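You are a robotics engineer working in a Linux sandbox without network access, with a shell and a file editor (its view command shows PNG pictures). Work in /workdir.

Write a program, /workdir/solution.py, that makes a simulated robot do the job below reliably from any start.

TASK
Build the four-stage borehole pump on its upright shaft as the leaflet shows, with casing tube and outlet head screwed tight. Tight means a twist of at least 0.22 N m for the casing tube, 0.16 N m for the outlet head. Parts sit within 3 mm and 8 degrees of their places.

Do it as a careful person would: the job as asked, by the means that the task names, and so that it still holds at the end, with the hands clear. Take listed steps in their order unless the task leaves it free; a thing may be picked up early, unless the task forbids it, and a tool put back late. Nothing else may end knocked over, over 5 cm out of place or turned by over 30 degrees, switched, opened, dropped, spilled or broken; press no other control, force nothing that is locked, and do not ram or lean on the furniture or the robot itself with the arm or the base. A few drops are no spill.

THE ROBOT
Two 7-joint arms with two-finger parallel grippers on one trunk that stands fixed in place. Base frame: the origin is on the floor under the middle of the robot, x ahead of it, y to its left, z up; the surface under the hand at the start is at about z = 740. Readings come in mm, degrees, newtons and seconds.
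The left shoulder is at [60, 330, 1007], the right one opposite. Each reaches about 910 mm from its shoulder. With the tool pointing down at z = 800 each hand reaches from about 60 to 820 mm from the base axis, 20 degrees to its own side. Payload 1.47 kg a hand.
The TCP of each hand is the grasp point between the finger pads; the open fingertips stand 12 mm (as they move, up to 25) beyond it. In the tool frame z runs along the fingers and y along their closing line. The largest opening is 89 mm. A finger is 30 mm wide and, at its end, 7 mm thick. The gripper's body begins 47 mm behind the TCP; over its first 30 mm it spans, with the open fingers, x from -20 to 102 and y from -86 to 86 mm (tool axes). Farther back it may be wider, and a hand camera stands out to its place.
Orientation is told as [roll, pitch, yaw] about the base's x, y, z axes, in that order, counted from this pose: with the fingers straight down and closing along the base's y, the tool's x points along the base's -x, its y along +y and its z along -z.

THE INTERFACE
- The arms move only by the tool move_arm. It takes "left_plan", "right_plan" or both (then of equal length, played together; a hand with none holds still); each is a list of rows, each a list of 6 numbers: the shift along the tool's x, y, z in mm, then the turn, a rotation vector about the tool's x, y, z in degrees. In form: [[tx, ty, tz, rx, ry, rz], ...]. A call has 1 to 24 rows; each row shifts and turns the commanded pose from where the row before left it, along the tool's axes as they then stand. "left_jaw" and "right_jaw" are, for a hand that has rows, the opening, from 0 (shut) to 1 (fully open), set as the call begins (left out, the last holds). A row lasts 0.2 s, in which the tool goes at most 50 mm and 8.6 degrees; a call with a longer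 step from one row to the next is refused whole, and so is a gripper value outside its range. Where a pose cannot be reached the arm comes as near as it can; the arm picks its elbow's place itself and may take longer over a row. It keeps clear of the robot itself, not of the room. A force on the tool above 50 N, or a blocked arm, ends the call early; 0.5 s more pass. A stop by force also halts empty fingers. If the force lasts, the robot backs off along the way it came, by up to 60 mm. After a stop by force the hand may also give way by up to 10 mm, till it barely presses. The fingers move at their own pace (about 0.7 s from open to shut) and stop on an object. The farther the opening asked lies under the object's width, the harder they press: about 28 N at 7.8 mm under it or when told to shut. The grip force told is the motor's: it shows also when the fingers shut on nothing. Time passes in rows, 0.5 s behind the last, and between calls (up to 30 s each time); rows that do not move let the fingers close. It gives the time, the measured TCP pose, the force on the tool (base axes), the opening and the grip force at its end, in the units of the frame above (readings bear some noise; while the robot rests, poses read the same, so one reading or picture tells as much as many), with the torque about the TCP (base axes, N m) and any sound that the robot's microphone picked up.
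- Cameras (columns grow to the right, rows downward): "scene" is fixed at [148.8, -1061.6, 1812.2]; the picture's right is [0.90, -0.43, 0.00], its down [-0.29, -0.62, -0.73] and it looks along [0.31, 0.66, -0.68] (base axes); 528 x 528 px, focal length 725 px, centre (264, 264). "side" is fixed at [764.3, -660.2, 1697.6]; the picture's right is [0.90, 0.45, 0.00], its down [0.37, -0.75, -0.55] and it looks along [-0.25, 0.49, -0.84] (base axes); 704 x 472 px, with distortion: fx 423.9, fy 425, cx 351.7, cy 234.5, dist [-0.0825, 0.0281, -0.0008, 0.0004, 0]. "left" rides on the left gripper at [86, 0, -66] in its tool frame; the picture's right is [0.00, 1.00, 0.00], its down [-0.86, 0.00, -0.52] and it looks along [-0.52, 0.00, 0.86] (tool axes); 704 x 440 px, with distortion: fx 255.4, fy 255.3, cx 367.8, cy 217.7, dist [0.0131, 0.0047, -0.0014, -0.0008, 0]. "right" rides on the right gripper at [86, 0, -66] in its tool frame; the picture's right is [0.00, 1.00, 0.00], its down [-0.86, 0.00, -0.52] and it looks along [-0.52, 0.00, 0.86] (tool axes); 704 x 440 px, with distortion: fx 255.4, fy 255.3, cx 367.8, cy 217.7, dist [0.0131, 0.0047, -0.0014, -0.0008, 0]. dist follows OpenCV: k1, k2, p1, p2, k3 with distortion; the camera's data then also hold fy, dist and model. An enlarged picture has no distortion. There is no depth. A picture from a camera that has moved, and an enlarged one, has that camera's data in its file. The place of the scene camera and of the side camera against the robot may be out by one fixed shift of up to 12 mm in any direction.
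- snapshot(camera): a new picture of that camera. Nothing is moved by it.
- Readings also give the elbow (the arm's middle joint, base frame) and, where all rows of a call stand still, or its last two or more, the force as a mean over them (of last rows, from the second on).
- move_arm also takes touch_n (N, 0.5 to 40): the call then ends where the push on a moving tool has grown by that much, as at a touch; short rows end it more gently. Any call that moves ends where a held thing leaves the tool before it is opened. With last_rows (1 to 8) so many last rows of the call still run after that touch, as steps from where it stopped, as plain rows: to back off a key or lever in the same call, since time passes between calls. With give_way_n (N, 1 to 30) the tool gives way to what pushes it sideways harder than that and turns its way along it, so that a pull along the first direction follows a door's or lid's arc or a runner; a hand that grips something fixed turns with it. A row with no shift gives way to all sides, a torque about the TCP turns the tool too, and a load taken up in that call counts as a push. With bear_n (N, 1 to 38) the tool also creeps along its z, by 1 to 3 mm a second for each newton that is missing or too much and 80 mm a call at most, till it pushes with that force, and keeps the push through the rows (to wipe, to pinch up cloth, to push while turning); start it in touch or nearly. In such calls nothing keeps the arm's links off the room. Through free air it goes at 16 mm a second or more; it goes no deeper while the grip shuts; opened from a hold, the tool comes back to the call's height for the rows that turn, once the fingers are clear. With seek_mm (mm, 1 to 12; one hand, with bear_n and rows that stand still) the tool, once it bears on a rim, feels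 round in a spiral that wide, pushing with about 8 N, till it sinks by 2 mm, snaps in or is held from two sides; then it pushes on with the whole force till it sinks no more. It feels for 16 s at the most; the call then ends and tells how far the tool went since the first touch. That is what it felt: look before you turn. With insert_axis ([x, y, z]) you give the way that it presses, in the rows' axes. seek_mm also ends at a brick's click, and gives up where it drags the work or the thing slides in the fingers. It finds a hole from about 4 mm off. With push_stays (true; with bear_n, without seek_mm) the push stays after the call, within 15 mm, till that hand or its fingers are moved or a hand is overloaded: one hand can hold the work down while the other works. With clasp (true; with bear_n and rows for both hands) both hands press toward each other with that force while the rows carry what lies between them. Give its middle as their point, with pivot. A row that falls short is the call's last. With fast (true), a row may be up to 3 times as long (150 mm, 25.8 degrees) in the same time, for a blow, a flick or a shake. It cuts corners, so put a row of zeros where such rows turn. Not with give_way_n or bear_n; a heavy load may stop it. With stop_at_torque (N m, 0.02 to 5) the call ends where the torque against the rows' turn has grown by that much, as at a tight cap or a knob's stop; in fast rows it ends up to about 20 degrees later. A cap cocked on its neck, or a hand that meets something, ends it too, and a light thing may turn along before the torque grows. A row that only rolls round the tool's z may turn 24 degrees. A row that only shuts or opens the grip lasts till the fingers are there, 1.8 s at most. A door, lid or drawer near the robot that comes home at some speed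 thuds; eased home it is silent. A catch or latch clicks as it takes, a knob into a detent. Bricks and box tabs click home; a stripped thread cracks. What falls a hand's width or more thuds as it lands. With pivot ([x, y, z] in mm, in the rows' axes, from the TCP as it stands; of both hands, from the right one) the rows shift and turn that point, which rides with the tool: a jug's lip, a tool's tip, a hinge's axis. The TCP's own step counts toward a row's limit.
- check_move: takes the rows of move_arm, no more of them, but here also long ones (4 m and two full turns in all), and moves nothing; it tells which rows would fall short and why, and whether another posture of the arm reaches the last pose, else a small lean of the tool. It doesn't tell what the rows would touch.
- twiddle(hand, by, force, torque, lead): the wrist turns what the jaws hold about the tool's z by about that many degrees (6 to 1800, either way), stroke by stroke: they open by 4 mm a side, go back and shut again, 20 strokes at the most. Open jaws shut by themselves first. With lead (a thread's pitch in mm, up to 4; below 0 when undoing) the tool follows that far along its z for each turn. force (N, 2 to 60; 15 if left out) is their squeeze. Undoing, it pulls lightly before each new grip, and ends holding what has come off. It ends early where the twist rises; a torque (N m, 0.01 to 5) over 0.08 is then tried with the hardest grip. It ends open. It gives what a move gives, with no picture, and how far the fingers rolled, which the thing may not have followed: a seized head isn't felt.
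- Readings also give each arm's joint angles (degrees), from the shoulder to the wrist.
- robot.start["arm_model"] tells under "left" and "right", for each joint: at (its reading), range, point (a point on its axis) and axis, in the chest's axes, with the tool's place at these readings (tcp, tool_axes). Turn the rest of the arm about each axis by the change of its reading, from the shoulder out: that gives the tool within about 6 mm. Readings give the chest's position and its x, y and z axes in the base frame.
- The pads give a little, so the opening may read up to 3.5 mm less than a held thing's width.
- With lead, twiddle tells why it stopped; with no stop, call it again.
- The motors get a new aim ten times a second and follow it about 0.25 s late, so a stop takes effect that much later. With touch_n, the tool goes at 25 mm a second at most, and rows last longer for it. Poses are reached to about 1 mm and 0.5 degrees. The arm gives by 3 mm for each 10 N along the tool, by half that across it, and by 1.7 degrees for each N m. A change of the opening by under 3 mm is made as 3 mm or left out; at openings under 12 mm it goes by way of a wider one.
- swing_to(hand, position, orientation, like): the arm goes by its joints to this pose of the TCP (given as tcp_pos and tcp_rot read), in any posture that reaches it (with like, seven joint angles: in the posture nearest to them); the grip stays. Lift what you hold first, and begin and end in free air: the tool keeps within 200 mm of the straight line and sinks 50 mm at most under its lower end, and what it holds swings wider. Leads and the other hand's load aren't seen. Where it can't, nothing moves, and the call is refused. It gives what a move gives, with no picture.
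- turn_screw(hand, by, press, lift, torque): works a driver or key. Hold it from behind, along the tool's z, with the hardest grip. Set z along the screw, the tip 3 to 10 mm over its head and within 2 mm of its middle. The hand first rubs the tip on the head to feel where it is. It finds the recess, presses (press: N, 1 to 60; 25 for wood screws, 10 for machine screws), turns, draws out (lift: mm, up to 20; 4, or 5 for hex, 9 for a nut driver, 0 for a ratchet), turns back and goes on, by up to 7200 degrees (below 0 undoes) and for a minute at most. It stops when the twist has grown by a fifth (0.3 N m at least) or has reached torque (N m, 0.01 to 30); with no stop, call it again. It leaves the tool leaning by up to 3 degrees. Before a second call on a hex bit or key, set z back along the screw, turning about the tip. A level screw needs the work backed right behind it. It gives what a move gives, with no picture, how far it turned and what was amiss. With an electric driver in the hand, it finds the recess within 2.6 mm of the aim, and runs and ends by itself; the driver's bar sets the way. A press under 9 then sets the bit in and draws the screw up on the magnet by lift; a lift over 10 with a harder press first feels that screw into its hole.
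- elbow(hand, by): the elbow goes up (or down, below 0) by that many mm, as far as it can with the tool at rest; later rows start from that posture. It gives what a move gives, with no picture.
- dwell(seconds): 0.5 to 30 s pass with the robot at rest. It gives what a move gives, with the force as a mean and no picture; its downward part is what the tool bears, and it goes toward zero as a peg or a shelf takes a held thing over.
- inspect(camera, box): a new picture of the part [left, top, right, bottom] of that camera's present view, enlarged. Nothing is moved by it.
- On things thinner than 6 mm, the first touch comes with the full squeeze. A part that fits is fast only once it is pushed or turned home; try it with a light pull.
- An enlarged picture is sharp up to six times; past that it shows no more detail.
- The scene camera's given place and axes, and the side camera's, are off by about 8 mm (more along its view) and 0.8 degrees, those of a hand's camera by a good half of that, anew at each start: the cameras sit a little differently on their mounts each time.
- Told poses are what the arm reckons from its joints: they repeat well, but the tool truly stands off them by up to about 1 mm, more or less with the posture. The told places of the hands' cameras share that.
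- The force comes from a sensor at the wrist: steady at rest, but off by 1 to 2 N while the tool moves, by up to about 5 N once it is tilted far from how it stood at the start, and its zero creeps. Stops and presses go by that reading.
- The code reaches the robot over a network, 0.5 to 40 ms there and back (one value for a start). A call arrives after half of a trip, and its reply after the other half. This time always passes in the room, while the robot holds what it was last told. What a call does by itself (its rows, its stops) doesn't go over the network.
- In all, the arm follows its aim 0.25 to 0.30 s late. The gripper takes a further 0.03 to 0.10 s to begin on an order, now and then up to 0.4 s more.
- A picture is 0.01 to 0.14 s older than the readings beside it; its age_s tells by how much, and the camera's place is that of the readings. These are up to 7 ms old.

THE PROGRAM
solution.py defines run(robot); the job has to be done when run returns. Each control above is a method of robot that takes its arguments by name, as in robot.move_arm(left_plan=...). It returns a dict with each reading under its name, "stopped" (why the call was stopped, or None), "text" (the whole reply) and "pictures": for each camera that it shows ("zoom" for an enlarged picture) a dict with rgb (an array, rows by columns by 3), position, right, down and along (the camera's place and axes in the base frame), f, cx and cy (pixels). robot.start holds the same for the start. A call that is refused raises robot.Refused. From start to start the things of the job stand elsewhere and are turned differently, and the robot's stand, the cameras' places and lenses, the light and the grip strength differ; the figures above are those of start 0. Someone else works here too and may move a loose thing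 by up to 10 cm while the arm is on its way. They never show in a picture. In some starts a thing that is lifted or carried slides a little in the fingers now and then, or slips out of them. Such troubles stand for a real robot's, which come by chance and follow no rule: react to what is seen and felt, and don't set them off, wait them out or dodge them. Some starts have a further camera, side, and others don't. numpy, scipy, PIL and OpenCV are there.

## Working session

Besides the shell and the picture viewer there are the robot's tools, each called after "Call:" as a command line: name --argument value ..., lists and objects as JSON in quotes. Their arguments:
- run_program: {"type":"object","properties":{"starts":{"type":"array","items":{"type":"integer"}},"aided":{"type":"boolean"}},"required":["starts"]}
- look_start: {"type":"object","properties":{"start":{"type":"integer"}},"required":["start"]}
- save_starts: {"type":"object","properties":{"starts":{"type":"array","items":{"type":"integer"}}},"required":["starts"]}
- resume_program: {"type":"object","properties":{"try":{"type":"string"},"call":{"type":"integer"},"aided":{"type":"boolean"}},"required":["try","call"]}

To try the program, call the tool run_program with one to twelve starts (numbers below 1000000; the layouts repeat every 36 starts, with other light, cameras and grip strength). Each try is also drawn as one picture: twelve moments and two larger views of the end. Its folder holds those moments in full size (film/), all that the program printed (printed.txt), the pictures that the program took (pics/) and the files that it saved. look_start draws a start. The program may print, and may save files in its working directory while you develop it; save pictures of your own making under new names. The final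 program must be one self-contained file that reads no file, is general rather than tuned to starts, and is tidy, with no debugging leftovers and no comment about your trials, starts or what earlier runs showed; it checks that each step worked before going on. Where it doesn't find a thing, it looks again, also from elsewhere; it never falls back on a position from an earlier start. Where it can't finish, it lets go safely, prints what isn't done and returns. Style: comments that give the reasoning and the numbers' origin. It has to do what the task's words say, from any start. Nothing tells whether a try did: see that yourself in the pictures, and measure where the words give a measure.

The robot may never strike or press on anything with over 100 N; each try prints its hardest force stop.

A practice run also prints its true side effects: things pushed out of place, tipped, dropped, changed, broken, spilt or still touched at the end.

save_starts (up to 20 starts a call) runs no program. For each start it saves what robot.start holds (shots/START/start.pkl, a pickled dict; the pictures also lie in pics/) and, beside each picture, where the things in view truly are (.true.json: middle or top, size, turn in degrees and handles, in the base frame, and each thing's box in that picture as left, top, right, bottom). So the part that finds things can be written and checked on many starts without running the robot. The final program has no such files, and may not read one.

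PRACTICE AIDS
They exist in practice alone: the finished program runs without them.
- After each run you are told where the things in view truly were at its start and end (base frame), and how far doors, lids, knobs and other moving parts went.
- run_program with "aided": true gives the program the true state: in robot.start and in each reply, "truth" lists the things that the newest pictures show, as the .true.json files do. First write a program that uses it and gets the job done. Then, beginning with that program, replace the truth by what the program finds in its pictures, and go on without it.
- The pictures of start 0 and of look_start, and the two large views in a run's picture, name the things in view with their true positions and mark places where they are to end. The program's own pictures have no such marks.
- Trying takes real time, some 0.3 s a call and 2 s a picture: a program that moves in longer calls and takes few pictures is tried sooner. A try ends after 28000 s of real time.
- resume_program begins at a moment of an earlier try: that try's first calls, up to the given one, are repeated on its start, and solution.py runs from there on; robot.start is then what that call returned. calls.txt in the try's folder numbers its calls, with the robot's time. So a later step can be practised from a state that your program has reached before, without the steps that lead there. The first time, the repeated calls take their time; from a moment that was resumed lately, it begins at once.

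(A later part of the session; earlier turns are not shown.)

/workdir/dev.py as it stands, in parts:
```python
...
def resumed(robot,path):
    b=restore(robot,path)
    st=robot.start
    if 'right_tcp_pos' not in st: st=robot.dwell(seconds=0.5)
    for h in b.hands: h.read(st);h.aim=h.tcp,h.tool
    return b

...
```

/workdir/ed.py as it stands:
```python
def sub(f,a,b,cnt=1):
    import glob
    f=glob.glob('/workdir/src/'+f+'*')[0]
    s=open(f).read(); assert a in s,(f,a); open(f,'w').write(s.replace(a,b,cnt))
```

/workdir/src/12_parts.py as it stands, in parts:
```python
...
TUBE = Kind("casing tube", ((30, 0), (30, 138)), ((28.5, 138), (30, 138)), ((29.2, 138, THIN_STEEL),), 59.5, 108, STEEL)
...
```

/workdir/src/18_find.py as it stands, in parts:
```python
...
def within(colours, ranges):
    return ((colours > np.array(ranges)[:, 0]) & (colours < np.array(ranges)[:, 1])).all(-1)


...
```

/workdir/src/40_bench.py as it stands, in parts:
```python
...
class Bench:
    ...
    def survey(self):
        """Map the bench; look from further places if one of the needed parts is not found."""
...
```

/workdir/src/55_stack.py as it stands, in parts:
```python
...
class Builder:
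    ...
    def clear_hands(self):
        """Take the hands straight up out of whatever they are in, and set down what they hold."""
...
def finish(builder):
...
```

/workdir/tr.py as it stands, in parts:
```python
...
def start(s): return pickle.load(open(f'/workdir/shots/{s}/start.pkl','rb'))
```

```bash
cd /workdir && cat src/55_stack.py; cat dev.py; cat t6.py e4.py e10.py mkdev.sh mkfinal.py sm.sh lg.sh
```

```text
# ------------------------------------------------------------ building the pump

SEATED = 1.7            # heights by touch are good to 1.4 mm; a part that rides on a rim is 3 mm high
TRIES = 10              # of one step in a row
MOST_UNDONE = 8         # parts taken off again, in all
MOST_HANDLINGS = 8      # of one part on the bench, in one try

# What shows the axis once the shaft's tip is covered.
GUIDES = {SPIDER: SLEEVE, SEAT: SPIDER, POPPET: SEAT, TUBE: SEAT, HEAD: TUBE}


class Builder:
    """Carries out the leaflet's steps."""

    def __init__(self, robot):
        self.robot = robot
        self.hands = [Hand(robot, "right"), Hand(robot, "left")]
        self.bench = Bench(self.hands)
        self.loose = False                    # whether the last part that went on has yet to be tightened
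        self.unwanted = 0                     # so many of the last parts have to come off again
        self.undone = 0
        self.flats = 0.0                      # heading of one of the shaft's flats

    def left_to_do(self):
        """The steps from here to the end, as (words, method)."""
        stack = [kind for kind, _ in self.bench.stack]
        kept = len(stack) - self.unwanted
        steps = [(f"take off the {kind.name}", self.take_off) for kind in reversed(stack[kept:])]
        if self.loose and not self.unwanted:
            steps.append((f"tighten the {stack[-1].name}", self.tighten))
        for kind, _ in STEPS[kept:]:
            steps.append((f"fit the {kind.name}", self.fit))
            if kind in TIGHT:
                steps.append((f"tighten the {kind.name}", self.tighten))
        return steps

    def build(self):
        """Do what is left to do, until all is done or a step has failed time and again."""
        failures = 0
        while self.left_to_do() and failures < TRIES and self.undone <= MOST_UNDONE:
            words, step = self.left_to_do()[0]
            if not failures: checkpoint(self, f"{len(self.bench.stack)}{words[0]}{words[1]}")  # dev
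            try:
                if failures or self.bench.axis is None:
                    self.clear_hands()
                    self.bench.survey()
                step()
                failures, self.bench.tried = 0, []
            except (Setback, self.robot.Refused) as why:
                print(f"{words}: {why}")
                note("SETBACK", words, why)
                failures += 1

    def clear_hands(self):
        """Take the hands straight up out of whatever they are in, and set down what they hold."""
        for hand in self.hands:
            if not hand.grip:
                hand.jaws(hand.opening + 10)
            hand.lift(self.bench.top() + HEADROOM)
            if hand.grip:
                set_down(self.bench, hand)

    # ---- adding a part

    def fit(self):
        """Put the next part on the pump."""
        bench = self.bench
        kind, height = STEPS[len(bench.stack)]
        if bench.missing()[kind] and not (bench.visits(bench.axis) and (bench.all_of(kind) or bench.fresh_traces(kind))):
            # A part that left the fingers and is not on the bench may have gone down the shaft.
            hand, axis = self.come_over_pump(kind, height)
            excess = self.press(hand, kind, axis, height)
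        else:
            hand = self.fetch(kind)
            axis = self.bring_over(hand, height)
            excess = self.lower(hand, axis, height)
            if kind is HEAD and excess < -THREAD_TRAVEL / 2:
                self.reject(1, "the head finds no thread, so the tube is upside down")
                self.clear_hands()
                return
            hand.jaws(hand.opening + 8)
            if abs(excess) > SEATED:
                excess = self.press(hand, kind, axis, height)
        hand.rise(hand.tcp[2] + bench.top() + HEADROOM - height - max(excess, 0))
        # A head that has found no thread is shown up by turning it.
        if excess < -SEATED - (THREAD_TRAVEL if kind is HEAD else 0):
            raise Setback("it is not in its place")
        placed = excess < SEATED and self.shows_in_place(hand, kind, axis + height * UP)
        bench.stack.append((kind, height if placed else height + excess))
        self.loose = kind in TIGHT
        if not placed:
            self.reject(1, f"the {kind.name} has not gone home")

    def reject(self, count, why):
        print(why.capitalize())
        note("REJECT", count, why)
        self.unwanted = count

    def fetch(self, kind):
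        """Pick up a part of this kind, ready to be fitted; returns the hand that holds it. One that
        is not upright is first turned, and one that is hard to get at is stood on a free spot."""
        bench, moved = self.bench, False
        for _ in range(MOST_HANDLINGS):
            if bench.fresh_traces(kind):
                bench.things.append(Thing(kind, bench.fresh_traces(kind)[0]))
                nudge(bench, bench.things[-1])
                bench.survey()
            things = bench.all_of(kind)
            if not things:
                raise Setback("it is not found")
            grasp = fitting = cheapest(grasp for thing in things if thing.upright() for grasp in upright_grasps(bench, thing))
            if fitting.cost > 15 and not moved:
                moving = cheapest(grasp for thing in things for grasp in moving_grasps(bench, thing))
                grasp = moving if moving.cost < fitting.cost - 8 else fitting
            if grasp.cost > 60:
                # It may have fallen against another part, which then has to go first.
                near = [other for other in bench.things if other.kind is not kind
                        and any(np.linalg.norm(other.foot - thing.foot) < other.extent() + 70 for thing in things)]
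                grasp = cheapest([grasp, *(grasp for other in near for grasp in moving_grasps(bench, other))])
            if grasp.cost >= OUT_OF_REACH or bench.visits(grasp.thing.foot) > 2:
                nudge(bench, things[0] if grasp.cost >= OUT_OF_REACH else grasp.thing)
                bench.survey()
            elif approach(bench, grasp):
                pick_up(bench, grasp)
                if grasp is fitting:
                    return grasp.hand
                moved = grasp.thing in things and grasp.thing.upright()
                if not set_down(bench, grasp.hand):
                    bench.survey()
        raise Setback("it does not come to stand upright")

    def bring_over(self, hand, height):
        """Bring the held part onto the axis, just above the pump and with its bore turned to fit.
        Part and axis are measured from one pose, so that the arm's and the camera's errors cancel."""
        bench, grip = self.bench, hand.grip
        hand.lift(bench.top() + HEADROOM)
        turns = np.arange(-150.0, 151, 10)
        if grip.kind is IMPELLER:
            turns = wrap(self.flats - bearing(hand.tool @ grip.flats), 60) + np.arange(-120, 121, 60)
        tools = turn(np.outer(turns, UP)) @ hand.aim[1]
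        homes = bench.axis + height * UP - tools @ grip.foot
        # The camera looks past the front of the part, or down through the tube.
        back = 0 if grip.kind is TUBE else grip.kind.radius + 16
        lookouts = homes + (bench.top() + 15 - height) * UP - back * level(bearing(tools[:, :, 1]) + 90)
        costs = hand.carrying_costs(bench.room(hand, pump=False), hand.joints, grip, [(lookouts, tools), (homes, tools)])
        best = np.argmin(costs + np.abs(turns) / 100)
        note("  carry", turns[best], costs[best])
        if costs[best] >= OUT_OF_REACH:
            raise Setback("it cannot be brought to the pump as it is held")
        hand.go(lookouts[best], tools[best], within=4)
        self.measure_load(hand)
        axis = self.find_axis(hand, grip.kind)
        if axis is None:
            raise Setback("the pump's axis does not show")
        tool = hand.aim[1]
        if grip.kind is IMPELLER:
            tool = turn(wrap(self.flats - bearing(hand.tool @ grip.flats), 60) * UP) @ tool
        tool = uprighted(tool, grip.axis)
        hand.go(axis + (bench.top() + 12) * UP - tool @ grip.foot, tool)
        return axis

    def measure_load(self, hand):
        """See where the part sits in the fingers."""
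        grip, kind, expected = hand.grip, hand.grip.kind, hand.foot()
        view = hand.close_up(Thing(kind, expected).focus(), kind.radius + 10)
        outline = held_outline(kind, hand.tool[:, 1])
        # From above, height shows only as size: to about 1.5 mm, and not at all for small parts.
        # So it counts as having slid up or down only where that fits clearly better.
        slides = np.arange(-9, 4, 1.5) if kind.radius > 10 else [0]
        fits = {slide: fit([view], outline, expected + slide * UP, (4, 4, 0)) for slide in slides}
        slide = max(slides, key=lambda slide: fits[slide][1] + 0.08 * (abs(slide) < 2))
        foot, score = fits[slide if abs(slide) > 2 else 0]
        note("  held", foot - expected, score)
        if score < 0.4:
            raise Setback("it does not sit right in the fingers")
        if kind is TUBE:
            # Its lower rim shows from inside, and tells whether it hangs straight.
            rim, score = fit([view], round_outline([(kind.rings[0][0], 0)]), foot, (4, 4, 0))
            note("  rim", rim - foot, score)
            if score > 0.5:
                grip.axis, foot = unit(foot + kind.height * UP - rim) @ hand.tool, rim
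        grip.foot = (foot - hand.tcp) @ hand.tool
        if kind is IMPELLER:
            grip.flats = level(find_bore(view, foot, bearing(hand.tool @ grip.flats), 12)) @ hand.tool

    def find_axis(self, hand, kind):
        """The foot of the pump's axis as this hand's camera sees it, or None."""
        axis = self.bench.axis
        if kind in GUIDES:
            guide = Thing(GUIDES[kind], axis + dict(self.bench.stack)[GUIDES[kind]] * UP)
            view = hand.close_up(guide.focus(), guide.kind.radius + 8)
            seen, score = fit([view], round_outline(guide.rings()[:2]), guide.foot, (3, 3, 0))
        else:
            view = hand.close_up(axis + SHAFT_TOP * UP, 15)
            start = *(axis + SHAFT_TOP * UP), 0
            (*seen, self.flats), score = fit([view], polygon_outline(6, TIP_APOTHEM), start, (3, 3, 0, 30))
        note("  axis", hand.name, at_height(seen, BENCH) - axis, self.flats, score)
        return at_height(seen, BENCH) if score > 0.5 else None

    def lower(self, hand, axis, height):
        """Take the held part down the axis till it touches. Returns how far above its own height
        that was; a little too high, it may be home all the same, having slid down in the fingers."""
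        def excess():
            return hand.foot()[2] - BENCH - height
        for attempt in range(3):
            if attempt:
                hand.go(hand.tcp + at_height(axis - hand.foot(), 3))
            touched = hand.feel_down(excess() + OVERSHOOT)
            note("  down", touched, excess(), hand.foot() - axis)
            if not touched or abs(excess()) > SEATED:
                self.measure_load(hand)
            if touched and excess() < SEATED:
                break
        note("PUT", hand.grip.kind.name, height, excess())
        if not touched or excess() > 12:
            raise Setback("it does not go home")
        return excess()

    def come_over_pump(self, kind, height):
        """Bring an empty hand over the axis, as if it had brought this part. Returns it and the axis."""
        bench = self.bench
        grasp = cheapest(upright_grasps(bench, Thing(kind, bench.axis + height * UP), pump=False))
        come_above(bench, grasp, max(bench.top(), height + kind.height) + 2 * HEADROOM - kind.low)
        axis = self.find_axis(grasp.hand, kind)
        return grasp.hand, bench.axis if axis is None else axis

    def press(self, hand, kind, axis, height):
        """Press on a part with the fingertips' lowest edges; returns how far above its height it is."""
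        radius, face, _ = kind.bands[0]
        # The tips are 7 mm thick, and have to pass the shaft.
        opening = max(2 * radius - 7, 2 * SHAFT_RADIUS + 1.5)
        edge = hand.aim[1] @ [-FINGER_HALF_WIDTH, 0, finger_reach(opening)]
        goal = axis + (height + face) * UP - edge
        hand.go(at_height(hand.aim[0], max(hand.aim[0][2], goal[2] + 15)), within=4)
        hand.go(at_height(goal, hand.aim[0][2]), opening=opening)
        hand.feel_down(hand.aim[0][2] - goal[2] + OVERSHOOT)
        excess = hand.tcp[2] - goal[2]
        note("  pressed", kind.name, hand.stopped is not None, excess)
        hand.go(hand.aim[0] + 4 * UP, within=4, opening=kind.width + 12)
        return excess

    def shows_in_place(self, hand, kind, home):
        hand.go(hand.aim[0] - 8 * level(bearing(hand.tool[:, 1]) + 90), within=4, opening=FULL_OPENING)
        view = hand.close_up(home + kind.height * UP, kind.radius + 12)
        foot, score = fit([view], round_outline(kind.rings), home, (3, 3, 4.5 if kind is HEAD else 0))
        note("  placed", foot - home, score)
        return score > 0.35 and np.linalg.norm((foot - home)[:2]) < 2.5

    # ---- screwing, and taking off

    def tighten(self):
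        """Turn the tube or the head down till it holds more than the twist asked."""
        kind, height = self.bench.stack[-1]
        # A third more than asked allows for the sensor's error and for the thread's settling.
        turned, stopped = self.twiddle(1, TIGHT[kind] * 4 / 3)
        if stopped and "rose to the torque" not in stopped:
            raise Setback("the turning was stopped")
        if not stopped:
            self.reject(2 if kind is HEAD else 1, f"the {kind.name} finds no thread")
        elif turned < 0.6 * 360 * THREAD_TRAVEL / THREAD_LEAD:
            self.reject(1, f"the {kind.name} jams on its thread")
        else:
            self.bench.stack[-1], self.loose = (kind, height - THREAD_TRAVEL), False

    def twiddle(self, sense, torque):
        """Turn the tube or the head from above until something ends that, or for twice as long as
        its thread can be, and let go of it. Returns how far it has turned, and why that ended."""
        bench = self.bench
        kind, height = bench.stack[-1]
        # The pads then lie on the tube's wall below its thread, or on the head's flats.
        tcp = bench.axis + (height + kind.height - (12 if kind is TUBE else -8)) * UP
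        tools = attitude(np.arange(-180.0, 180, 5), np.zeros(72))
        choices = []
        for hand in self.hands:
            joints, reached = hand.chain.solve(np.tile(tcp, (len(tools), 1)), tools)
            # With the last joint at zero, the strokes can be long in both directions.
            costs = posture_cost(joints) + (joints[:, 6] / 20) ** 2 + OUT_OF_REACH * ~reached
            choices.append((costs.min(), hand, tools[costs.argmin()], joints[costs.argmin()]))
        _, hand, tool, joints = min(choices, key=lambda choice: choice[0])
        bench.call(hand, tcp + 60 * UP, tool, hand.chain.solve(tcp + 60 * UP, tool, joints)[0][0])
        if not hand.line(tcp, touch_n=TOUCH, opening=kind.width + 20):
            raise Setback("something is in the fingers' way")
        turned = 0
        for _ in range(3):
            reply = self.robot.twiddle(hand=hand.name, by=sense * 720, force=20, torque=torque, lead=sense * THREAD_LEAD)
            note_move("twiddle", hand, reply, reply["fingers rolled"])
            hand.read(reply)
            hand.aim = hand.tcp, hand.tool
            turned += abs(reply["fingers rolled"])
            if hand.stopped:
                break
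        note("SCREWED", kind.name, turned, hand.stopped)
        hand.jaws(FULL_OPENING)
        hand.rise(hand.tcp[2] + 60)
        return turned, reply["stopped"]

    def take_off(self):
        """Take the last part off the pump again, and set it down."""
        bench = self.bench
        kind, height = bench.stack[-1]
        if kind in TIGHT:
            self.twiddle(-1, 3 * TIGHT[kind])
            height = dict(STEPS)[kind]
        hand, axis = self.come_over_pump(kind, height)
        tool = hand.aim[1]
        tcp = axis + (height + kind.low) * UP - tool @ [-FINGER_HALF_WIDTH, 0, finger_reach(kind.width)]
        hand.go(at_height(tcp, hand.aim[0][2]), opening=kind.width + 12)
        hand.line(tcp, touch_n=TOUCH)
        # From here on it counts as a loose part, wherever it may be.
        bench.stack.pop()
        self.unwanted, self.undone, self.loose = self.unwanted - 1, self.undone + 1, False
        upward, foot = UP @ hand.tool, (bench.axis + height * UP - hand.tcp) @ hand.tool
        # The tube's ends look alike, but only one takes the head: it goes back on the other way up.
        foot, axis = (foot + kind.height * upward, -upward) if kind is TUBE else (foot, upward)
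        hand.take(Grip(kind, kind.width, foot, axis, upward))
        bench.lifted = [Thing(kind, bench.axis, hand.tool @ hand.grip.axis, sure=True)]
        # Slowly, so that nothing under it is dragged along.
        if not hand.line(hand.aim[0] + (bench.top() + 5 - height) * UP, touch_n=2 * TOUCH):
            hand.jaws(hand.opening + 10)
            raise Setback("it does not come off")
        self.clear_hands()


def run(robot):
    robot = Counting(robot)  # dev
    builder = Builder(robot)
    finish(builder)


def finish(builder):
    robot = builder.robot
    builder.build()
    left = [words for words, _ in builder.left_to_do()]
    print("Not done: " + ", ".join(left) if left else "The pump is built; casing tube and outlet head are tight.")
    try:
        builder.clear_hands()
        for hand in builder.hands:
            builder.bench.park(hand)
    except (Setback, robot.Refused) as why:
        print("The hands could not be taken aside:", why)
import glob
for _f in sorted(glob.glob('/workdir/src/[1-8]*.py')): exec(compile(open(_f).read(),_f,'exec'))
import json,time,pickle,os
def pic(f):
    j=json.load(open(f[:-4]+'.json'));j['rgb']=cv2.imread(f)[...,::-1].copy();return j
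def load(f,fix=np.zeros(6),wood=np.array([150.,125,105])):
    return View(pic(f),fix,wood)
class Fake:
    Refused=ValueError
    def __init__(s,n=0):
        s.start=pickle.load(open(f'/workdir/shots/{n}/start.pkl','rb'))
def truth(s):
    names={}
    for f in glob.glob(f'/workdir/shots/{s}/pics/*.true.json'):
        for t in json.load(open(f))['things']:
            names[(t['name'],tuple(t['centre']))]=t
    return list(names.values())
np.set_printoptions(precision=2,suppress=True,linewidth=200)
def bench_of(s):
    f=Fake(s);B=Bench([Hand(f,'right'),Hand(f,'left')])
    T,B.axis,B.leaflet,B.fixtures=pickle.load(open(f'/workdir/map{s}.pkl','rb'))
    K={k.name:k for k in LOOSE_KINDS};B.things=[Thing(K[n],p,UP.copy() if h is None else level(h)) for n,p,h in T];return B
import re
def calib(d):
    o={}
    for l in open(d+'/log.txt'):
        if l.startswith('calibrated'):
            a=re.findall(r'\[.*?\]',l);o[l.split()[1]]=(np.array(eval(a[0])),np.array(eval(a[1])))
    return o
class Counting:
    """counts the calls, so that checkpoints know their number"""
    def __init__(s,robot,n=0): s.r=robot;s.n=n;s.start=robot.start;s.Refused=robot.Refused
    def __getattr__(s,k):
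        f=getattr(s.r,k)
        def g(**a):
            o=f(**a);s.n+=1
            return o
        return g
import io
class _P(pickle.Pickler):
    def persistent_id(s,o):
        if isinstance(o,Counting): return ('robot',)
        if isinstance(o,Kind): return ('kind',o.name)
        if isinstance(o,type) and globals().get(o.__name__) is o and o.__module__ not in ('numpy',): return ('cls',o.__name__)
def checkpoint(b,tag):
    r=b.hands[0].robot
    with open(f'ck_{tag}_{r.n}.pkl','wb') as f: _P(f).dump(freeze(b))
    note('CHECKPOINT',tag,r.n)
def freeze(b):
    B=dict(b.bench.__dict__);B.pop('hands');B['things']=[dict(t.__dict__) for t in B['things']];B['lifted']=[]
    return dict(hands=[{k:v for k,v in h.__dict__.items() if k not in('chain','camera','grip')} for h in b.hands],cams=[{k:(v if k!='rgb' else v.shape) for k,v in h.camera.items()} for h in b.hands],grips=[h.grip and h.grip.__dict__ for h in b.hands],chains=[h.chain.__dict__ for h in b.hands],bench=B,b={k:v for k,v in b.__dict__.items() if k not in('hands','bench')})
def restore(robot,path):
    path=sorted(glob.glob(path),key=lambda p:int(p[:-4].split('_')[-1]))[0]
    r=Counting(robot,int(path[:-4].split('_')[-1]))
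    class U(pickle.Unpickler):
        def persistent_load(s,p):
            if p[0]=='robot': return r
            if p[0]=='kind': return next(k for k in globals().values() if isinstance(k,Kind) and k.name==p[1])
            return globals()[p[1]]
    d=U(open(path,'rb')).load()
    b=Builder.__new__(Builder);b.__dict__.update(d['b']);b.hands=[]
    for h,c,cam,g in zip(d['hands'],d['chains'],d['cams'],d['grips']):
        H=Hand.__new__(Hand);H.__dict__.update(h);H.chain=Chain.__new__(Chain);H.chain.__dict__.update(c);b.hands.append(H)
        H.camera=dict(cam,rgb=np.zeros(cam['rgb'],np.uint8));H.grip=g and Grip(**g)
    if 'steps' in d['b']:
        n=len(STEPS)-len(b.__dict__.pop('steps'));b.loose=bool(b.loose);b.unwanted=b.undone=0
        d['bench'].pop('stack_top');d['bench']['stack']=list(STEPS[:n])
        if n>18 and not b.loose: d['bench']['stack'][18]=(TUBE,51.6-4.3)
        for t in d['bench']['things']:
            h=t.pop('heading');t['axis']=UP.copy() if h is None else level(h)
    b.bench=Bench(b.hands);b.bench.__dict__.update(d['bench']);b.bench.things=[Thing(**{k:v for k,v in t.items() if k!='bad'}) for t in d['bench']['things']]
    return b
def resumed(robot,path):
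    b=restore(robot,path)
    st=robot.start
    if 'right_tcp_pos' not in st: st=robot.dwell(seconds=0.5)
    for h in b.hands: h.read(st);h.aim=h.tcp,h.tool
    return b

def which(robot):
    return min(range(20),key=lambda n:np.linalg.norm(np.array(Fake(n).start['right_tcp_pos'])-robot.start['right_tcp_pos']))

def dropping(seed,p,kinds=None):
    """fault injection: now and then a carried part is let go half way"""
    rng=np.random.default_rng(seed);orig=Hand.rows
    def rows(s,rows,opening=None,**o):
        if s.grip and not o and opening is None and len(rows)>=2 and any(map(any,rows)) and rng.random()<(p if kinds is None else kinds.get(s.grip.kind,p)):
            k=int(rng.integers(1,len(rows)));orig(s,rows[:k]);g=s.grip
            note('INJECT',g.kind.name,s.bottom())
            s.grip=None;s.aim=s.tcp,s.tool
            orig(s,STILL,min(g.width+14,88));s.grip=g;orig(s,STILL,0.)
            return
        orig(s,rows,opening,**o)
    Hand.rows=rows
from t2 import *
from multiprocessing import Pool
cv2.setNumThreads(1)
def go(a):
    d,first=a
    V=survey_views(d,first)
    B=Bench([Hand(Fake(0),"right"),Hand(Fake(0),"left")]);t0=time.time()
    global LOG
    import io,dev;dev.LOG=io.StringIO()
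    B.draw_map(V)
    o=f'== {d} {first} {time.time()-t0:.0f}s missing {[k.name for k in B.missing()]} min score {min(t.score for t in B.things):.2f}\n'
    for t in B.things:
        if not t.upright() and (first or t.score<.45) or t.foot[2]>741: o+=f'   {t.kind.name} {t.foot.round()} {"lies %.0f"%bearing(t.axis) if t.lies() else "inv" if t.axis[2]<0 else "up"} {t.score:.2f}\n' 
    for t in B.things:
        if t.lies() and len(t.kind.profile)>2:
            S=[v for v in V if v.shows(t.middle())]
            o+=f'      {t.kind.name} other way {fit_lying(S,t.kind,t.foot,bearing(t.axis)+180,5).score:.2f} vs {fit_lying(S,t.kind,t.foot,bearing(t.axis),5).score:.2f}\n'
    for l in dev.LOG.getvalue().split('\n'):
        if 'ignored' in l or ('lying' in l and first and 'tube' not in l): o+=l[:200]+'\n'
    return o
J=[]
for d in sorted(glob.glob('runs/04[36]*')):
    L=open(d+'/log.txt').read()
    m=re.search(r'TOUR (\d+)',L)
    if m: J.append((d,int(m[1])))
    elif 'CHECKPOINT end' in L: J.append((d,int(re.search(r'CHECKPOINT end (\d+)',L)[1])-27))
if len(sys.argv)>1: J=[(d,0) for d in sorted(glob.glob('runs/031*')+glob.glob('runs/04[134]*')+glob.glob('runs/030*'))]
with Pool(2) as p:
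    for o in p.imap(go,J): print(o,end='')

def run(robot):
    b=resumed(robot,'/workdir/runs/051_start8/ck_18fi_358.pkl')
    robot.snapshot(camera='scene')
    h=b.hands[1]
    t=attitude(0,5);h.travel(Room([]),np.array([260,40,1100.]),t)
    robot.snapshot(camera='left')
    robot.snapshot(camera='right')

def run(robot):
    dropping(which(robot)+100,0.12,{TUBE:0.2,HEAD:0.2})
    robot = Counting(robot)
    finish(Builder(robot))
#!/bin/bash
# development solution: a frozen copy of the modules and the dev helpers
cd /workdir
{ cat src/[1-8]*.py; sed -n '3,$p' dev.py | sed '1i import glob'; [ -n "$1" ] && cat "$1"; } > solution.py
python -m py_compile solution.py
"""Builds the final, self-contained solution.py from src."""
import glob,re,sys,ast
text=''.join(open(f).read() for f in sorted(glob.glob('/workdir/src/[1-8]*.py')))
text=re.sub(r'# dev\{.*?# \}dev\n','',text,flags=re.S)
out=[]
for l in text.split('\n'):
    if l.rstrip().endswith('# dev') or re.match(r'\s*(for t in [\w.]+: )?note(_move)?\(',l): continue
    out.append(l)
text='\n'.join(out)
text=text.replace("except self.robot.Refused as why:\n                continue","except self.robot.Refused:\n                continue")
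text=text.replace("except Setback as why:\n                continue","except Setback:\n                continue")
text=text.replace("    builder = Builder(robot)\n    finish(builder)\n\n\ndef finish(builder):\n    robot = builder.robot\n","    builder = Builder(robot)\n")
text=re.sub(r'\n{4,}','\n\n\n',text)
text=re.sub(r'\n\n\n(# The shaft is a hexagon)',r'\n\n\1',text)
assert 'note(' not in text and 'dev' not in re.findall(r'\w+',text)
ast.parse(text)
open(sys.argv[1] if len(sys.argv)>1 else '/workdir/solution.py','w').write(text)
print(len(text.split('\n')),'lines; longest',max(map(len,text.split('\n'))))
#!/bin/bash
# summary of a run: setbacks, and grasps that were not plain
awk '/^TAKE/{if ($0 !~ /\[0.0, 0.0, 1.0\]/ || $NF>15) print; next} /^(INJECT|LOST|SETBACK|REJECT|SET DOWN|SCREWED)|pressed|NEW/{print} /^MAP/{if ($NF!="[]") print "MAP missing", substr($0,index($0,")) ")+3)}' $1/log.txt | sed -e 's/-0\.0\([], ]\)/0\1/g; s/\.[0-9][0-9]*\([], ]\)/&/g; s/, 740\.0\]/]/g; s/\.0\([],]\)/\1/g; s/heading/h/; s/the twist.*//' | cut -c1-${2:-130}
#!/bin/bash
# compact view of a run's log
grep -v -e picture -e '^  rows' -e '^  swing' -e '^    ' $1/log.txt | cut -c1-${2:-200}
```

```bash
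cd /workdir && cat ed.py t2.py && python - <<'E'
from ed import sub
sub('18',"if tones and within(np.array(tones), kind.side).mean() > 0.3:","if kind is TUBE or tones and within(np.array(tones), kind.side).mean() > 0.3:")
E
time python t6.py 2>&1 | cut -c1-150 | tail -70
```

```text
def sub(f,a,b,cnt=1):
    import glob
    f=glob.glob('/workdir/src/'+f+'*')[0]
    s=open(f).read(); assert a in s,(f,a); open(f,'w').write(s.replace(a,b,cnt))
from dev import *
import sys
def survey_views(d,first=0,n=12):
    cal=calib(d)
    pics=sorted(glob.glob(d+'/pics/*zoom*.png'))
    calls=[l.split() for l in open(d+'/calls.txt')]
    insp=[int(c[0]) for c in calls if c[-1]=='inspect']
    pics=pics[-len(insp):]
    hands={}
    for l in open(d+'/log.txt'):
        m=re.match(r'  (rows|swing|twiddle) (\w+) (\d+)',l)
        if m: hands[int(m[3])]=m[2]
    out=[]
    for p,c in zip(pics,insp):
        if c>first and len(out)<n:
            h=hands[max(k for k in hands if k<c)]
            out.append(View(pic(p),*cal[h]))
    return out
if __name__=='__main__':
    V=survey_views('runs/044_start12')
    m=colour_map(V,WHITE)
    print([len(p) for p in patches(m>.3,10,60)],[len(p) for p in patches(m>.3,10,20)][:3])
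    cv2.imwrite('v/b.png',cv2.resize((m*255).astype(np.uint8).T[::-1,::-1],None,fx=1.5,fy=1.5))
    print([np.round(colour(v.tone[10:60,200:300]).mean((0,1)),2) for v in V])
    cv2.imwrite('v/a.png',np.vstack([np.hstack([cv2.resize(v.rgb[...,::-1],(300,210)) for v in V[i:i+4]]) for i in (0,4,8)]))
== runs/043_start0 188 45s missing [] min score 0.57
   valve seat [600. 146. 740.] inv 0.75
   strainer ring [ 400. -340.  740.] lies 60 0.69
   thrust spacer [559. 236. 740.] lies 74 0.57
   stage cup [663. 279. 740.] lies -75 0.66
   stage diffuser [681.  80. 740.] lies 90 0.77
   bearing sleeve [519. 336. 740.] lies 92 0.62
   casing tube [ 551. -447.  740.] lies 55 0.78
      stage cup other way 0.62 vs 0.67
      stage diffuser other way 0.75 vs 0.77
  lying strainer ring [400.21, -339.66, 59.78, 0.69] [851.92, 166.19, 96.02, 0.36]
  lying thrust spacer [558.81, 236.09, 73.61, 0.57]
  lying stage cup [662.79, 278.67, -74.89, 0.66] [571.28, -490.7, -33.45, 0.39]
  lying stage diffuser [680.57, 79.8, 89.54, 0.77]
  lying bearing sleeve [519.36, 336.27, 91.52, 0.62] [921.83, 183.48, 97.32, 0.3]
== runs/043_start11 189 47s missing [] min score 0.61
   valve seat [594. 435. 740.] inv 0.82
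   strainer ring [457. 160. 740.] lies 61 0.61
   thrust spacer [579. 216. 740.] lies 106 0.70
   stage cup [702. 400. 740.] lies -74 0.76
   stage diffuser [ 420. -278.  740.] lies 15 0.77
   bearing sleeve [ 621. -283.  740.] lies 120 0.71
   casing tube [441. -92. 740.] lies 119 0.69
      stage cup other way 0.55 vs 0.76
      stage diffuser other way 0.68 vs 0.77
  lying strainer ring [456.84, 160.17, 60.92, 0.61] [944.77, 308.79, 105.7, 0.39]
  lying thrust spacer [579.09, 215.54, 105.97, 0.7] [594.48, -416.6, 142.07, 0.25]
  lying stage cup [701.84, 399.76, -74.35, 0.76] [598.4, 425.73, -142.15, 0.34]
  lying stage diffuser [420.01, -278.27, 15.0, 0.77]
  lying bearing sleeve [621.01, -282.63, 120.14, 0.71] [475.74, -147.58, 120.8, 0.2]
== runs/043_start5 190 40s missing [] min score 0.59
   valve seat [625. 364. 740.] inv 0.79
   stage cup [491. 361. 740.] lies -106 0.70
   stage diffuser [ 463. -280.  740.] lies 90 0.81
   bearing sleeve [ 541. -217.  740.] lies 74 0.70
   casing tube [ 619. -350.  740.] lies 144 0.74
      stage cup other way 0.57 vs 0.70
      stage diffuser other way 0.69 vs 0.81
  lying stage cup [491.3, 361.06, -105.53, 0.7] [626.98, 53.48, -0.65, 0.27]
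  lying stage diffuser [462.95, -279.58, 89.65, 0.81]
  lying bearing sleeve [541.43, -216.99, 73.91, 0.7] [926.17, -146.21, 87.37, 0.38]
== runs/046_start1 175 35s missing [] min score 0.57
   stage impeller [487. 369. 740.] lies -38 0.72
   stage impeller [ 440. -216.  740.] lies 159 0.70
   stage impeller [ 622. -398.  740.] lies 162 0.64
   poppet [511. 386. 740.] lies 3 0.57
   casing tube [ 552. -368.  740.] lies 87 0.74
      stage impeller other way 0.25 vs 0.72
      stage impeller other way 0.25 vs 0.70
      stage impeller other way 0.31 vs 0.64
      poppet other way 0.39 vs 0.57
  lying stage impeller [487.07, 369.1, -38.23, 0.72] [440.48, -216.34, 158.88, 0.7]
  lying stage impeller [440.48, -216.34, 158.88, 0.7] [621.94, -398.38, 162.12, 0.64]
  lying stage impeller [621.94, -398.38, 162.12, 0.64] [833.58, 18.79, -174.68, 0.3]
  lying poppet [510.91, 385.86, 2.93, 0.57]
== runs/046_start7 238 16s missing [] min score 0.71
   casing tube [ 591. -324.  740.] lies 32 0.71
real	1m41.320s
user	3m1.803s
sys	0m4.597s
```

```bash
cd /workdir && grep -n -A12 "CHECKPOINT 18fi" runs/051_start8/log.txt | cut -c1-200 | head -40; grep -n -e LOST -e SETBACK -e CHECKPOINT runs/051_start8/log.txt | tail -8; sed -n 378,388p runs/051_start8/calls.txt; for s in 14 15 3; do echo == $s; grep -e LOST -e SETBACK -e CHECKPOINT -e INJECT runs/053_start$s/log.txt | tail -16 | cut -c1-120; done
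```

```text
591:CHECKPOINT 18fi 358
592-TAKE casing tube [348.63, -265.07, 740.0] [1.0, -0.03, 0.0] left heading -1.81 lean 30.0 76 2.91
593-  swing right 359 539.0 0.25 tcp [379.5, -450.1, 1099.9] err [-0.5, -0.1, -0.1] j [-20, -39, 0, 134, 0, 70, 0] F [-0.1, -0.5, 0.1] w 88.8  
594-  swing left 360 542.0 1.29 tcp [328.7, -264.7, 982.5] err [-0.33, -0.25, -0.48] j [86, 29, -15, 82, -24, 62, 81] F [1.2, -0.6, -0.7] w 88.4  
595-  picture left [348.63, -265.07, 770.0] 85.0
596-  turned by -0.06
597-  located [-1.7, 2.15, 0.0] 0.59 True
598-  picture left [346.93, -262.92, 770.0] 110
599-  rows left 363 543.7 4 {'left_jaw': 0.8558558558558559} tcp [328.2, -262.3, 852.8] err [0.87, 0.01, -0.18] j [85, 37, -15, 91, -27, 46, 90] F [1.1, -0.6, -0.8] w 76.4  
600-  picture left [346.93, -262.92, 770.0] 94.0
601-  turned by 0.04
602-  located [0.05, 0.35, 0.0] 0.53 True
603-  rows left 365 547.4 2 {'touch_n': 6.0} tcp [327.8, -261.9, 778.0] err [0.42, 0.06, 0.02] j [85, 44, -15, 92, -29, 39, 94] F [1.1, -0.9, -1.1] w 76.4  
629:LOST left [390.4, -19.5, 1011.4] 0.0
630:SETBACK fit the casing tube it slipped out of the fingers
683:SETBACK fit the casing tube it is not in its place
737:SETBACK fit the casing tube it is not in its place
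789:SETBACK fit the casing tube it is not in its place
843:SETBACK fit the casing tube it is not in its place
895:SETBACK fit the casing tube it is not in its place
949:SETBACK fit the casing tube it is not in its place
378 571.4 s move_arm
379 571.4 s inspect
380 572.2 s move_arm
381 573.9 s move_arm
382 575.3 s move_arm
383 576.0 s move_arm
384 577.0 s move_arm
385 579.7 s swing_to
386 581.0 s swing_to
387 581.0 s inspect
388 583.0 s swing_to
== 14
LOST left [565.8, 15.6, 940.9] 0.0
SETBACK fit the stage diffuser it slipped out of the fingers
INJECT stage diffuser [683.7, -392.74, 881.56]
LOST right [681.2, -386.7, 912.6] 0.0
SETBACK fit the stage diffuser it slipped out of the fingers
INJECT stage diffuser [565.42, -31.91, 910.35]
LOST right [565.1, -38.5, 940.6] 0.0
SETBACK fit the stage diffuser it slipped out of the fingers
INJECT stage diffuser [544.42, -16.74, 910.47]
LOST right [535.8, -18.8, 940.4] 0.0
SETBACK fit the stage diffuser it slipped out of the fingers
INJECT stage diffuser [530.41, 105.28, 797.96]
LOST left [537.7, 117.2, 843.6] 0.0
SETBACK fit the stage diffuser it slipped out of the fingers
SETBACK fit the stage diffuser it is not in its place
SETBACK fit the stage diffuser it is not in its place
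== 15
CHECKPOINT 0fi 0
CHECKPOINT 1fi 45
INJECT thrust spacer [511.53, -211.99, 915.69]
LOST left [503.6, -214.1, 946.9] 0.0
SETBACK fit the thrust spacer it slipped out of the fingers
SETBACK fit the thrust spacer it is not where it was
SETBACK fit the thrust spacer it is not in its place
SETBACK fit the thrust spacer it is not where it was
SETBACK fit the thrust spacer it is not where it was
SETBACK fit the thrust spacer it is not where it was
SETBACK fit the thrust spacer it is not where it was
== 3
INJECT casing tube [487.93, -242.74, 808.22]
LOST right [484.5, -236.3, 896.8] 0.0
SETBACK fit the casing tube it slipped out of the fingers
CHECKPOINT 19ti 923
CHECKPOINT 19fi 930
INJECT outlet head [655.75, -158.26, 875.92]
LOST left [649.1, -159.5, 932.5] 0.0
SETBACK fit the outlet head it slipped out of the fingers
INJECT outlet head [538.18, 58.45, 940.44]
LOST right [529.7, 60.3, 995.3] 0.0
SETBACK fit the outlet head it slipped out of the fingers
SETBACK fit the outlet head it is not in its place
SETBACK fit the outlet head it is not in its place
SETBACK fit the outlet head it is not in its place
SETBACK fit the outlet head it is not in its place
SETBACK fit the outlet head it is not in its place
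```

```bash
cd /workdir && for s in 14 15 3; do echo == $s; grep -B1 -e LOST runs/053_start$s/log.txt | tail -2 | cut -c1-120; grep CHECKPOINT runs/053_start$s/log.txt | tail -1; done; grep -B2 LOST runs/051_start8/log.txt | cut -c1-100
cat > e4.py <<'E'

CASES={8:('051_start8/ck_18fi_358',384),15:('053_start15/ck_1fi_45',None),14:('053_start14/CK',None),3:('053_start3/ck_19fi_930',None)}
def run(robot):
    b=resumed(robot,'/workdir/runs/051_start8/ck_18fi_358.pkl')
    b.clear_hands(); b.bench.survey(); finish(b)
E
./mkdev.sh e4.py
```

```text
== 14
  rows left 511 860.9 1 {'left_jaw': 0.0} tcp [537.7, 117.2, 843.6] err [0.4, 0.7, 0.1] j [32, 15, -8, 122, 5, 35, 68] F
LOST left [537.7, 117.2, 843.6] 0.0
CHECKPOINT 7fi 311
== 15
  rows left 57 101.8 1 {'left_jaw': 0.0} tcp [503.6, -214.1, 946.9] err [-0.3, -0.7, 0.1] j [77, 40, -23, 78, -34, 54, 8
LOST left [503.6, -214.1, 946.9] 0.0
CHECKPOINT 1fi 45
== 3
  rows right 984 1654.3 1 {'right_jaw': 0.0} tcp [529.7, 60.3, 995.3] err [-1.1, 0.6, 0.6] j [55, 12, -6, 109, -53, 46, 
LOST right [529.7, 60.3, 995.3] 0.0
CHECKPOINT 19fi 930
  rows left 382 575.3 6 {} tcp [390.4, -19.5, 1011.4] err [-0.06, 0.91, -67.35] j [60, -13, -1, 134,
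  EVENT 575.3 [390.4, -19.5, 1011.4] stopped in row 5 (left hand): the held thing left the tool; the
LOST left [390.4, -19.5, 1011.4] 0.0
```

Call:
resume_program --try "051_start8" --call 384

```text
start 8: the program ran to its end; ended at 1552 s after 315 calls; force stops 0; side effects: none; picture: runs/054_start8/film.png
truly, at the start (base frame, mm): strainer ring middle [592.0, 240.0, 753.0], turned 65.0 degrees; thrust spacer middle [794.0, 196.0, 746.0], turned 171.0 degrees; stage cup middle [446.0, 186.0, 748.0], turned -66.0 degrees; stage impeller middle [770.0, -57.0, 750.0], turned -68.0 degrees; stage diffuser middle [503.0, -225.0, 746.0], turned 25.0 degrees; stage cup middle [701.0, 181.0, 748.0], turned 96.0 degrees; stage impeller middle [478.0, -77.0, 750.0], turned -179.0 degrees; stage diffuser middle [596.0, -273.0, 746.0], turned -110.0 degrees; stage cup middle [730.0, 84.0, 748.0], turned -9.0 degrees; stage impeller middle [661.0, -374.0, 750.0], turned -176.0 degrees; stage diffuser middle [714.0, -218.0, 746.0], turned -121.0 degrees; stage cup middle [673.0, -19.0, 748.0], turned 92.0 degrees; stage impeller middle [766.0, -419.0, 750.0], turned -131.0 degrees; stage diffuser middle [487.0, -361.0, 746.0], turned 52.0 degrees; bearing sleeve middle [788.0, 113.0, 745.0], turned 19.0 degrees; bearing spider middle [403.0, 86.0, 749.0], turned 108.0 degrees
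truly, at the end (base frame, mm): strainer ring middle [565.0, -9.0, 775.0], turned 35.0 degrees; stage cup middle [565.0, -11.0, 871.0], turned -51.0 degrees; stage diffuser middle [565.0, -11.0, 838.0], turned 53.0 degrees; stage cup middle [565.0, -10.0, 827.0], turned 68.0 degrees; stage diffuser middle [565.0, -10.0, 816.0], turned -70.0 degrees; stage cup middle [565.0, -10.0, 805.0], turned 0.0 degrees; stage diffuser middle [565.0, -11.0, 860.0], turned -76.0 degrees; stage cup middle [565.0, -10.0, 849.0], turned 113.0 degrees; stage diffuser middle [565.0, -11.0, 882.0], turned -81.0 degrees; bearing spider middle [565.0, -11.0, 894.0], turned -51.0 degrees; valve seat middle [565.0, -11.0, 907.0], turned -138.0 degrees; valve poppet middle [565.0, -11.0, 915.0], turned 123.0 degrees; casing tube middle [565.0, -10.0, 857.0], turned -174.0 degrees; outlet head middle [565.0, -10.0, 936.0], turned 87.0 degrees; wing nut middle [561.0, -721.0, 930.0], turned -90.0 degrees; red scrap tray middle [575.0, -565.0, 755.0], turned -90.0 degrees
fit the casing tube: the arm does not reach
The head finds no thread, so the tube is upside down
The pump is built; casing tube and outlet head are tight.
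```

```bash
cd /workdir && ./lg.sh runs/054_start8 170 | head -70
```

```text
  leaflet 1014
  ignored casing tube [566.1, -15.24, 740.0] 0.66
  ignored casing tube [566.4, -5.12, 745.0] 0.68
  traces casing tube 3 [818.42, -0.97, 740.0, 5.78] [910.92, 240.43, 740.0, 4.61] [312.61, 27.49, 740.0, 1.98]
  lying casing tube [929.75, 222.53, 13.43, 0.31] [841.69, 4.96, 100.65, 0.15]
MAP [564.5, -9.23, 740.0] (array([828.38,  17.23, 740.  ]), np.float64(0.5)) ['casing tube']
  leaflet 1031
  ignored casing tube [566.1, -14.74, 740.0] 0.66
  ignored casing tube [566.4, -5.12, 745.0] 0.68
  traces casing tube 1 [820.29, 43.32, 740.0, 5.36]
  lying casing tube [846.03, 30.73, 94.36, 0.2]
MAP [564.5, -9.23, 740.0] (array([826.5,  20. , 740. ]), np.float64(0.0)) ['casing tube']
  leaflet 1031
  ignored casing tube [566.1, -14.74, 740.0] 0.66
  ignored casing tube [566.4, -5.12, 745.0] 0.68
  traces casing tube 4 [820.29, 43.32, 740.0, 5.36] [69.97, 82.95, 740.0, 3.77] [-119.94, -166.87, 740.0, 3.15] [-121.71, 199.79, 740.0, 2.52]
  lying casing tube [73.67, 83.14, 58.0, 0.61] [-147.35, -165.08, 97.69, 0.2]
MAP [564.5, -9.23, 740.0] (array([826.5,  20. , 740. ]), np.float64(0.0)) []
CHECKPOINT 18fi 431
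TAKE casing tube [73.67, 83.14, 740.0] [0.53, 0.85, 0.0] right heading 58.0 lean -22.0 76 6.93
  turned by -1.02
  located [-0.81, -0.07, 0.0] 0.53 True
SETBACK fit the casing tube the arm does not reach
  leaflet 1023
  ignored casing tube [565.31, -15.38, 740.0] 0.66
  ignored casing tube [566.48, -5.74, 745.0] 0.69
  traces casing tube 4 [817.68, -1.1, 740.0, 5.62] [912.18, 240.52, 740.0, 4.6] [280.27, 39.22, 740.0, 2.73] [339.75, 40.18, 740.0, 1.99]
  lying casing tube [929.34, 222.18, 13.76, 0.33] [841.75, 6.43, 98.07, 0.15]
MAP [564.5, -9.23, 740.0] (array([828.38,  17.23, 740.  ]), np.float64(0.5)) ['casing tube']
  leaflet 1033
  ignored casing tube [565.81, -14.88, 740.0] 0.66
  ignored casing tube [566.48, -5.74, 745.0] 0.69
  traces casing tube 1 [820.28, 43.4, 740.0, 5.53]
  lying casing tube [846.02, 25.8, 94.36, 0.2]
MAP [564.5, -9.23, 740.0] (array([826.5,  20. , 740. ]), np.float64(0.0)) ['casing tube']
  leaflet 1033
  ignored casing tube [565.81, -14.88, 740.0] 0.66
  ignored casing tube [566.48, -5.74, 745.0] 0.69
  traces casing tube 4 [820.28, 43.4, 740.0, 5.53] [70.47, 83.92, 740.0, 3.73] [-120.11, -167.77, 740.0, 3.16] [-121.71, 198.64, 740.0, 2.57]
  lying casing tube [73.8, 83.18, 58.0, 0.62] [-149.12, 183.7, 96.03, 0.22]
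MAP [564.5, -9.23, 740.0] (array([826.5,  20. , 740. ]), np.float64(0.0)) []
TAKE casing tube [73.8, 83.18, 740.0] [0.53, 0.85, 0.0] left heading 238.0 lean -22.0 76 9.88
  turned by -0.51
  located [-0.89, -0.22, 0.0] 0.53 True
  turned by -0.6
  located [0.74, -0.64, 0.0] 0.77 True
  shut 59.2
SET DOWN casing tube 8.1 [560.0, 220.0, 740.0] 205.0 [-0.0, 0.0, 1.0]
  stood [-0.86, 0.49, 0.75]
TAKE casing tube [559.14, 220.49, 740.0] [0.0, 0.0, 1.0] right heading 0.0 lean 44.0 75.5 0.37
  located [-0.74, -1.56, 0.0] 0.97 True
  located [0.1, 0.0, 0.0] 0.7 True
  shut 59.6
  carry -20.0 1.51
  held [-1.04, -0.2, 0.0] 0.65
  rim [0.2, 0.1, 0.0] 0.81
  axis right [2.22, -0.41, 0.0] 30.0 0.72
  down True 0.69 [-0.87, -1.5, 52.29]
PUT casing tube 51.6 0.69
  placed [-2.07, -0.81, 0.0] 0.96
CHECKPOINT 19ti 545
  twiddle left 549 944.5 720.0 tcp [565.0, -9.3, 916.6] err [0.5, -0.07, -1.0] j [27, 30, 8, 86, -4, 65, 1] F [0.6, -0.2, -0.1] w 74.0  
  twiddle left 550 979.8 352.0 tcp [564.9, -9.3, 917.1] err [-0.1, 0.0, 0.5] j [26, 30, 10, 86, -5, 65, 0] F [0.5, 0.0, -0.2] w 74.0 the twist at the wrist rose to the to
  EVENT 979.8 [564.9, -9.3, 917.1] the twist at the wrist rose to the torque asked for []
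SCREWED casing tube 1072.0 the twist at the wrist rose to the torque asked for
CHECKPOINT 19fi 552
TAKE outlet head [348.2, -140.5, 740.0] [0.0, 0.0, 1.0] left heading 15.0 lean 44.0 58 1.8
  faces 0.86 0.47
  located [-1.7, 1.85, 0.0] 0.86 True
  located [-0.59, 0.25, 0.0] 0.78 True
```

View /workdir/runs/054_start8/film.png

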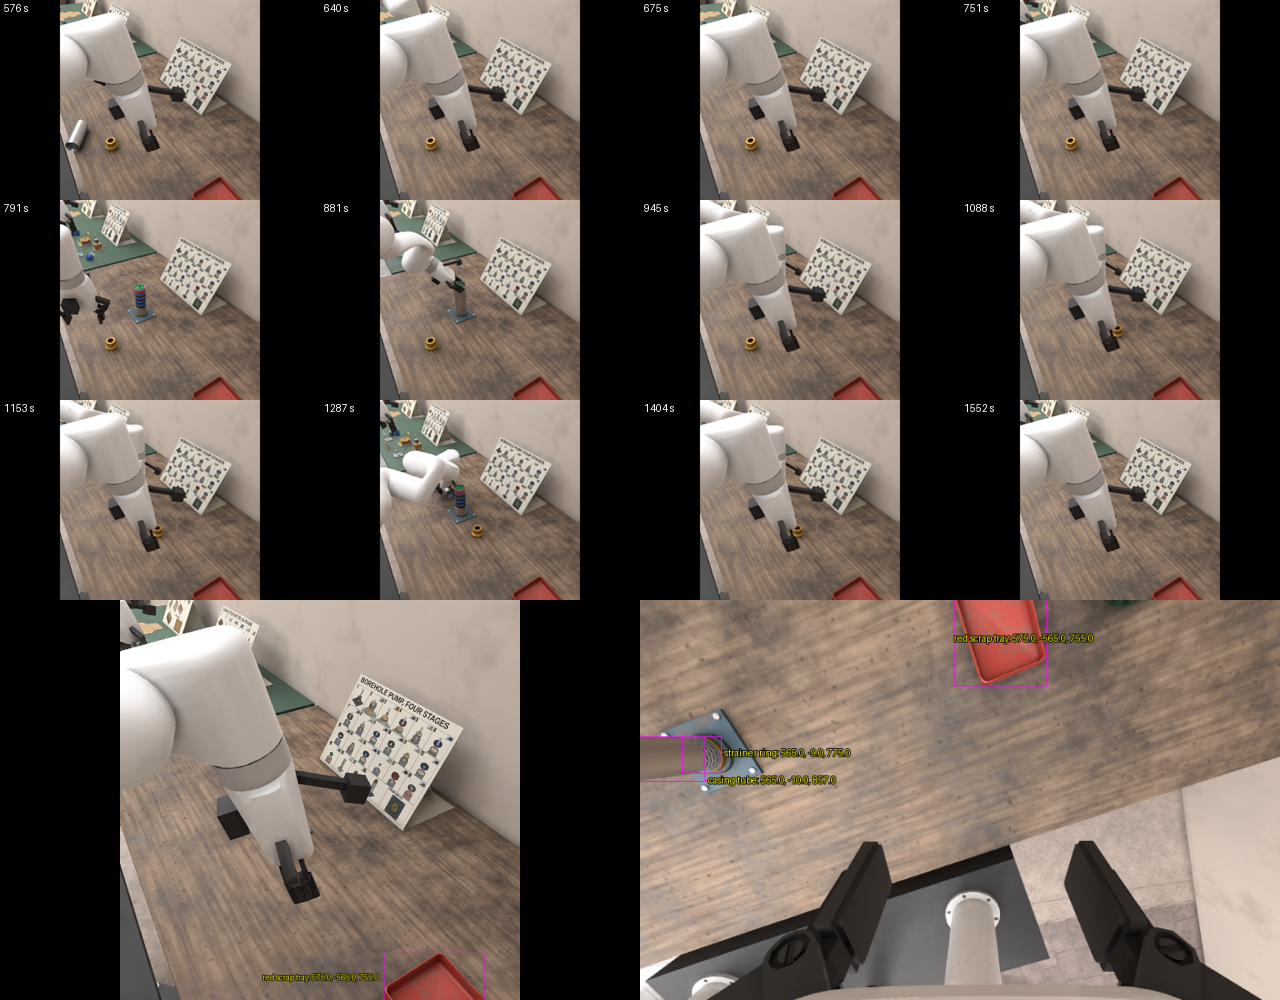

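```bash
cd /workdir && cat > e4.py <<'E'

CASES={860.9:'053_start14/ck_7fi_311',101.8:'053_start15/ck_1fi_45',1654.3:'053_start3/ck_19fi_930'}
def run(robot):
    t=robot.start['t']
    b=resumed(robot,'/workdir/runs/'+CASES[min(CASES,key=lambda k:abs(k-t))]+'.pkl')
    n=len(b.bench.stack)
    if n<10:
        left=b.left_to_do
        b.left_to_do=lambda: left() if len(b.bench.stack)<n+1 or b.unwanted else []
        globals()['checkpoint']=lambda *a:None
    b.clear_hands(); b.bench.survey(); finish(b)
E
./mkdev.sh e4.py
```

```text
(no output)
```

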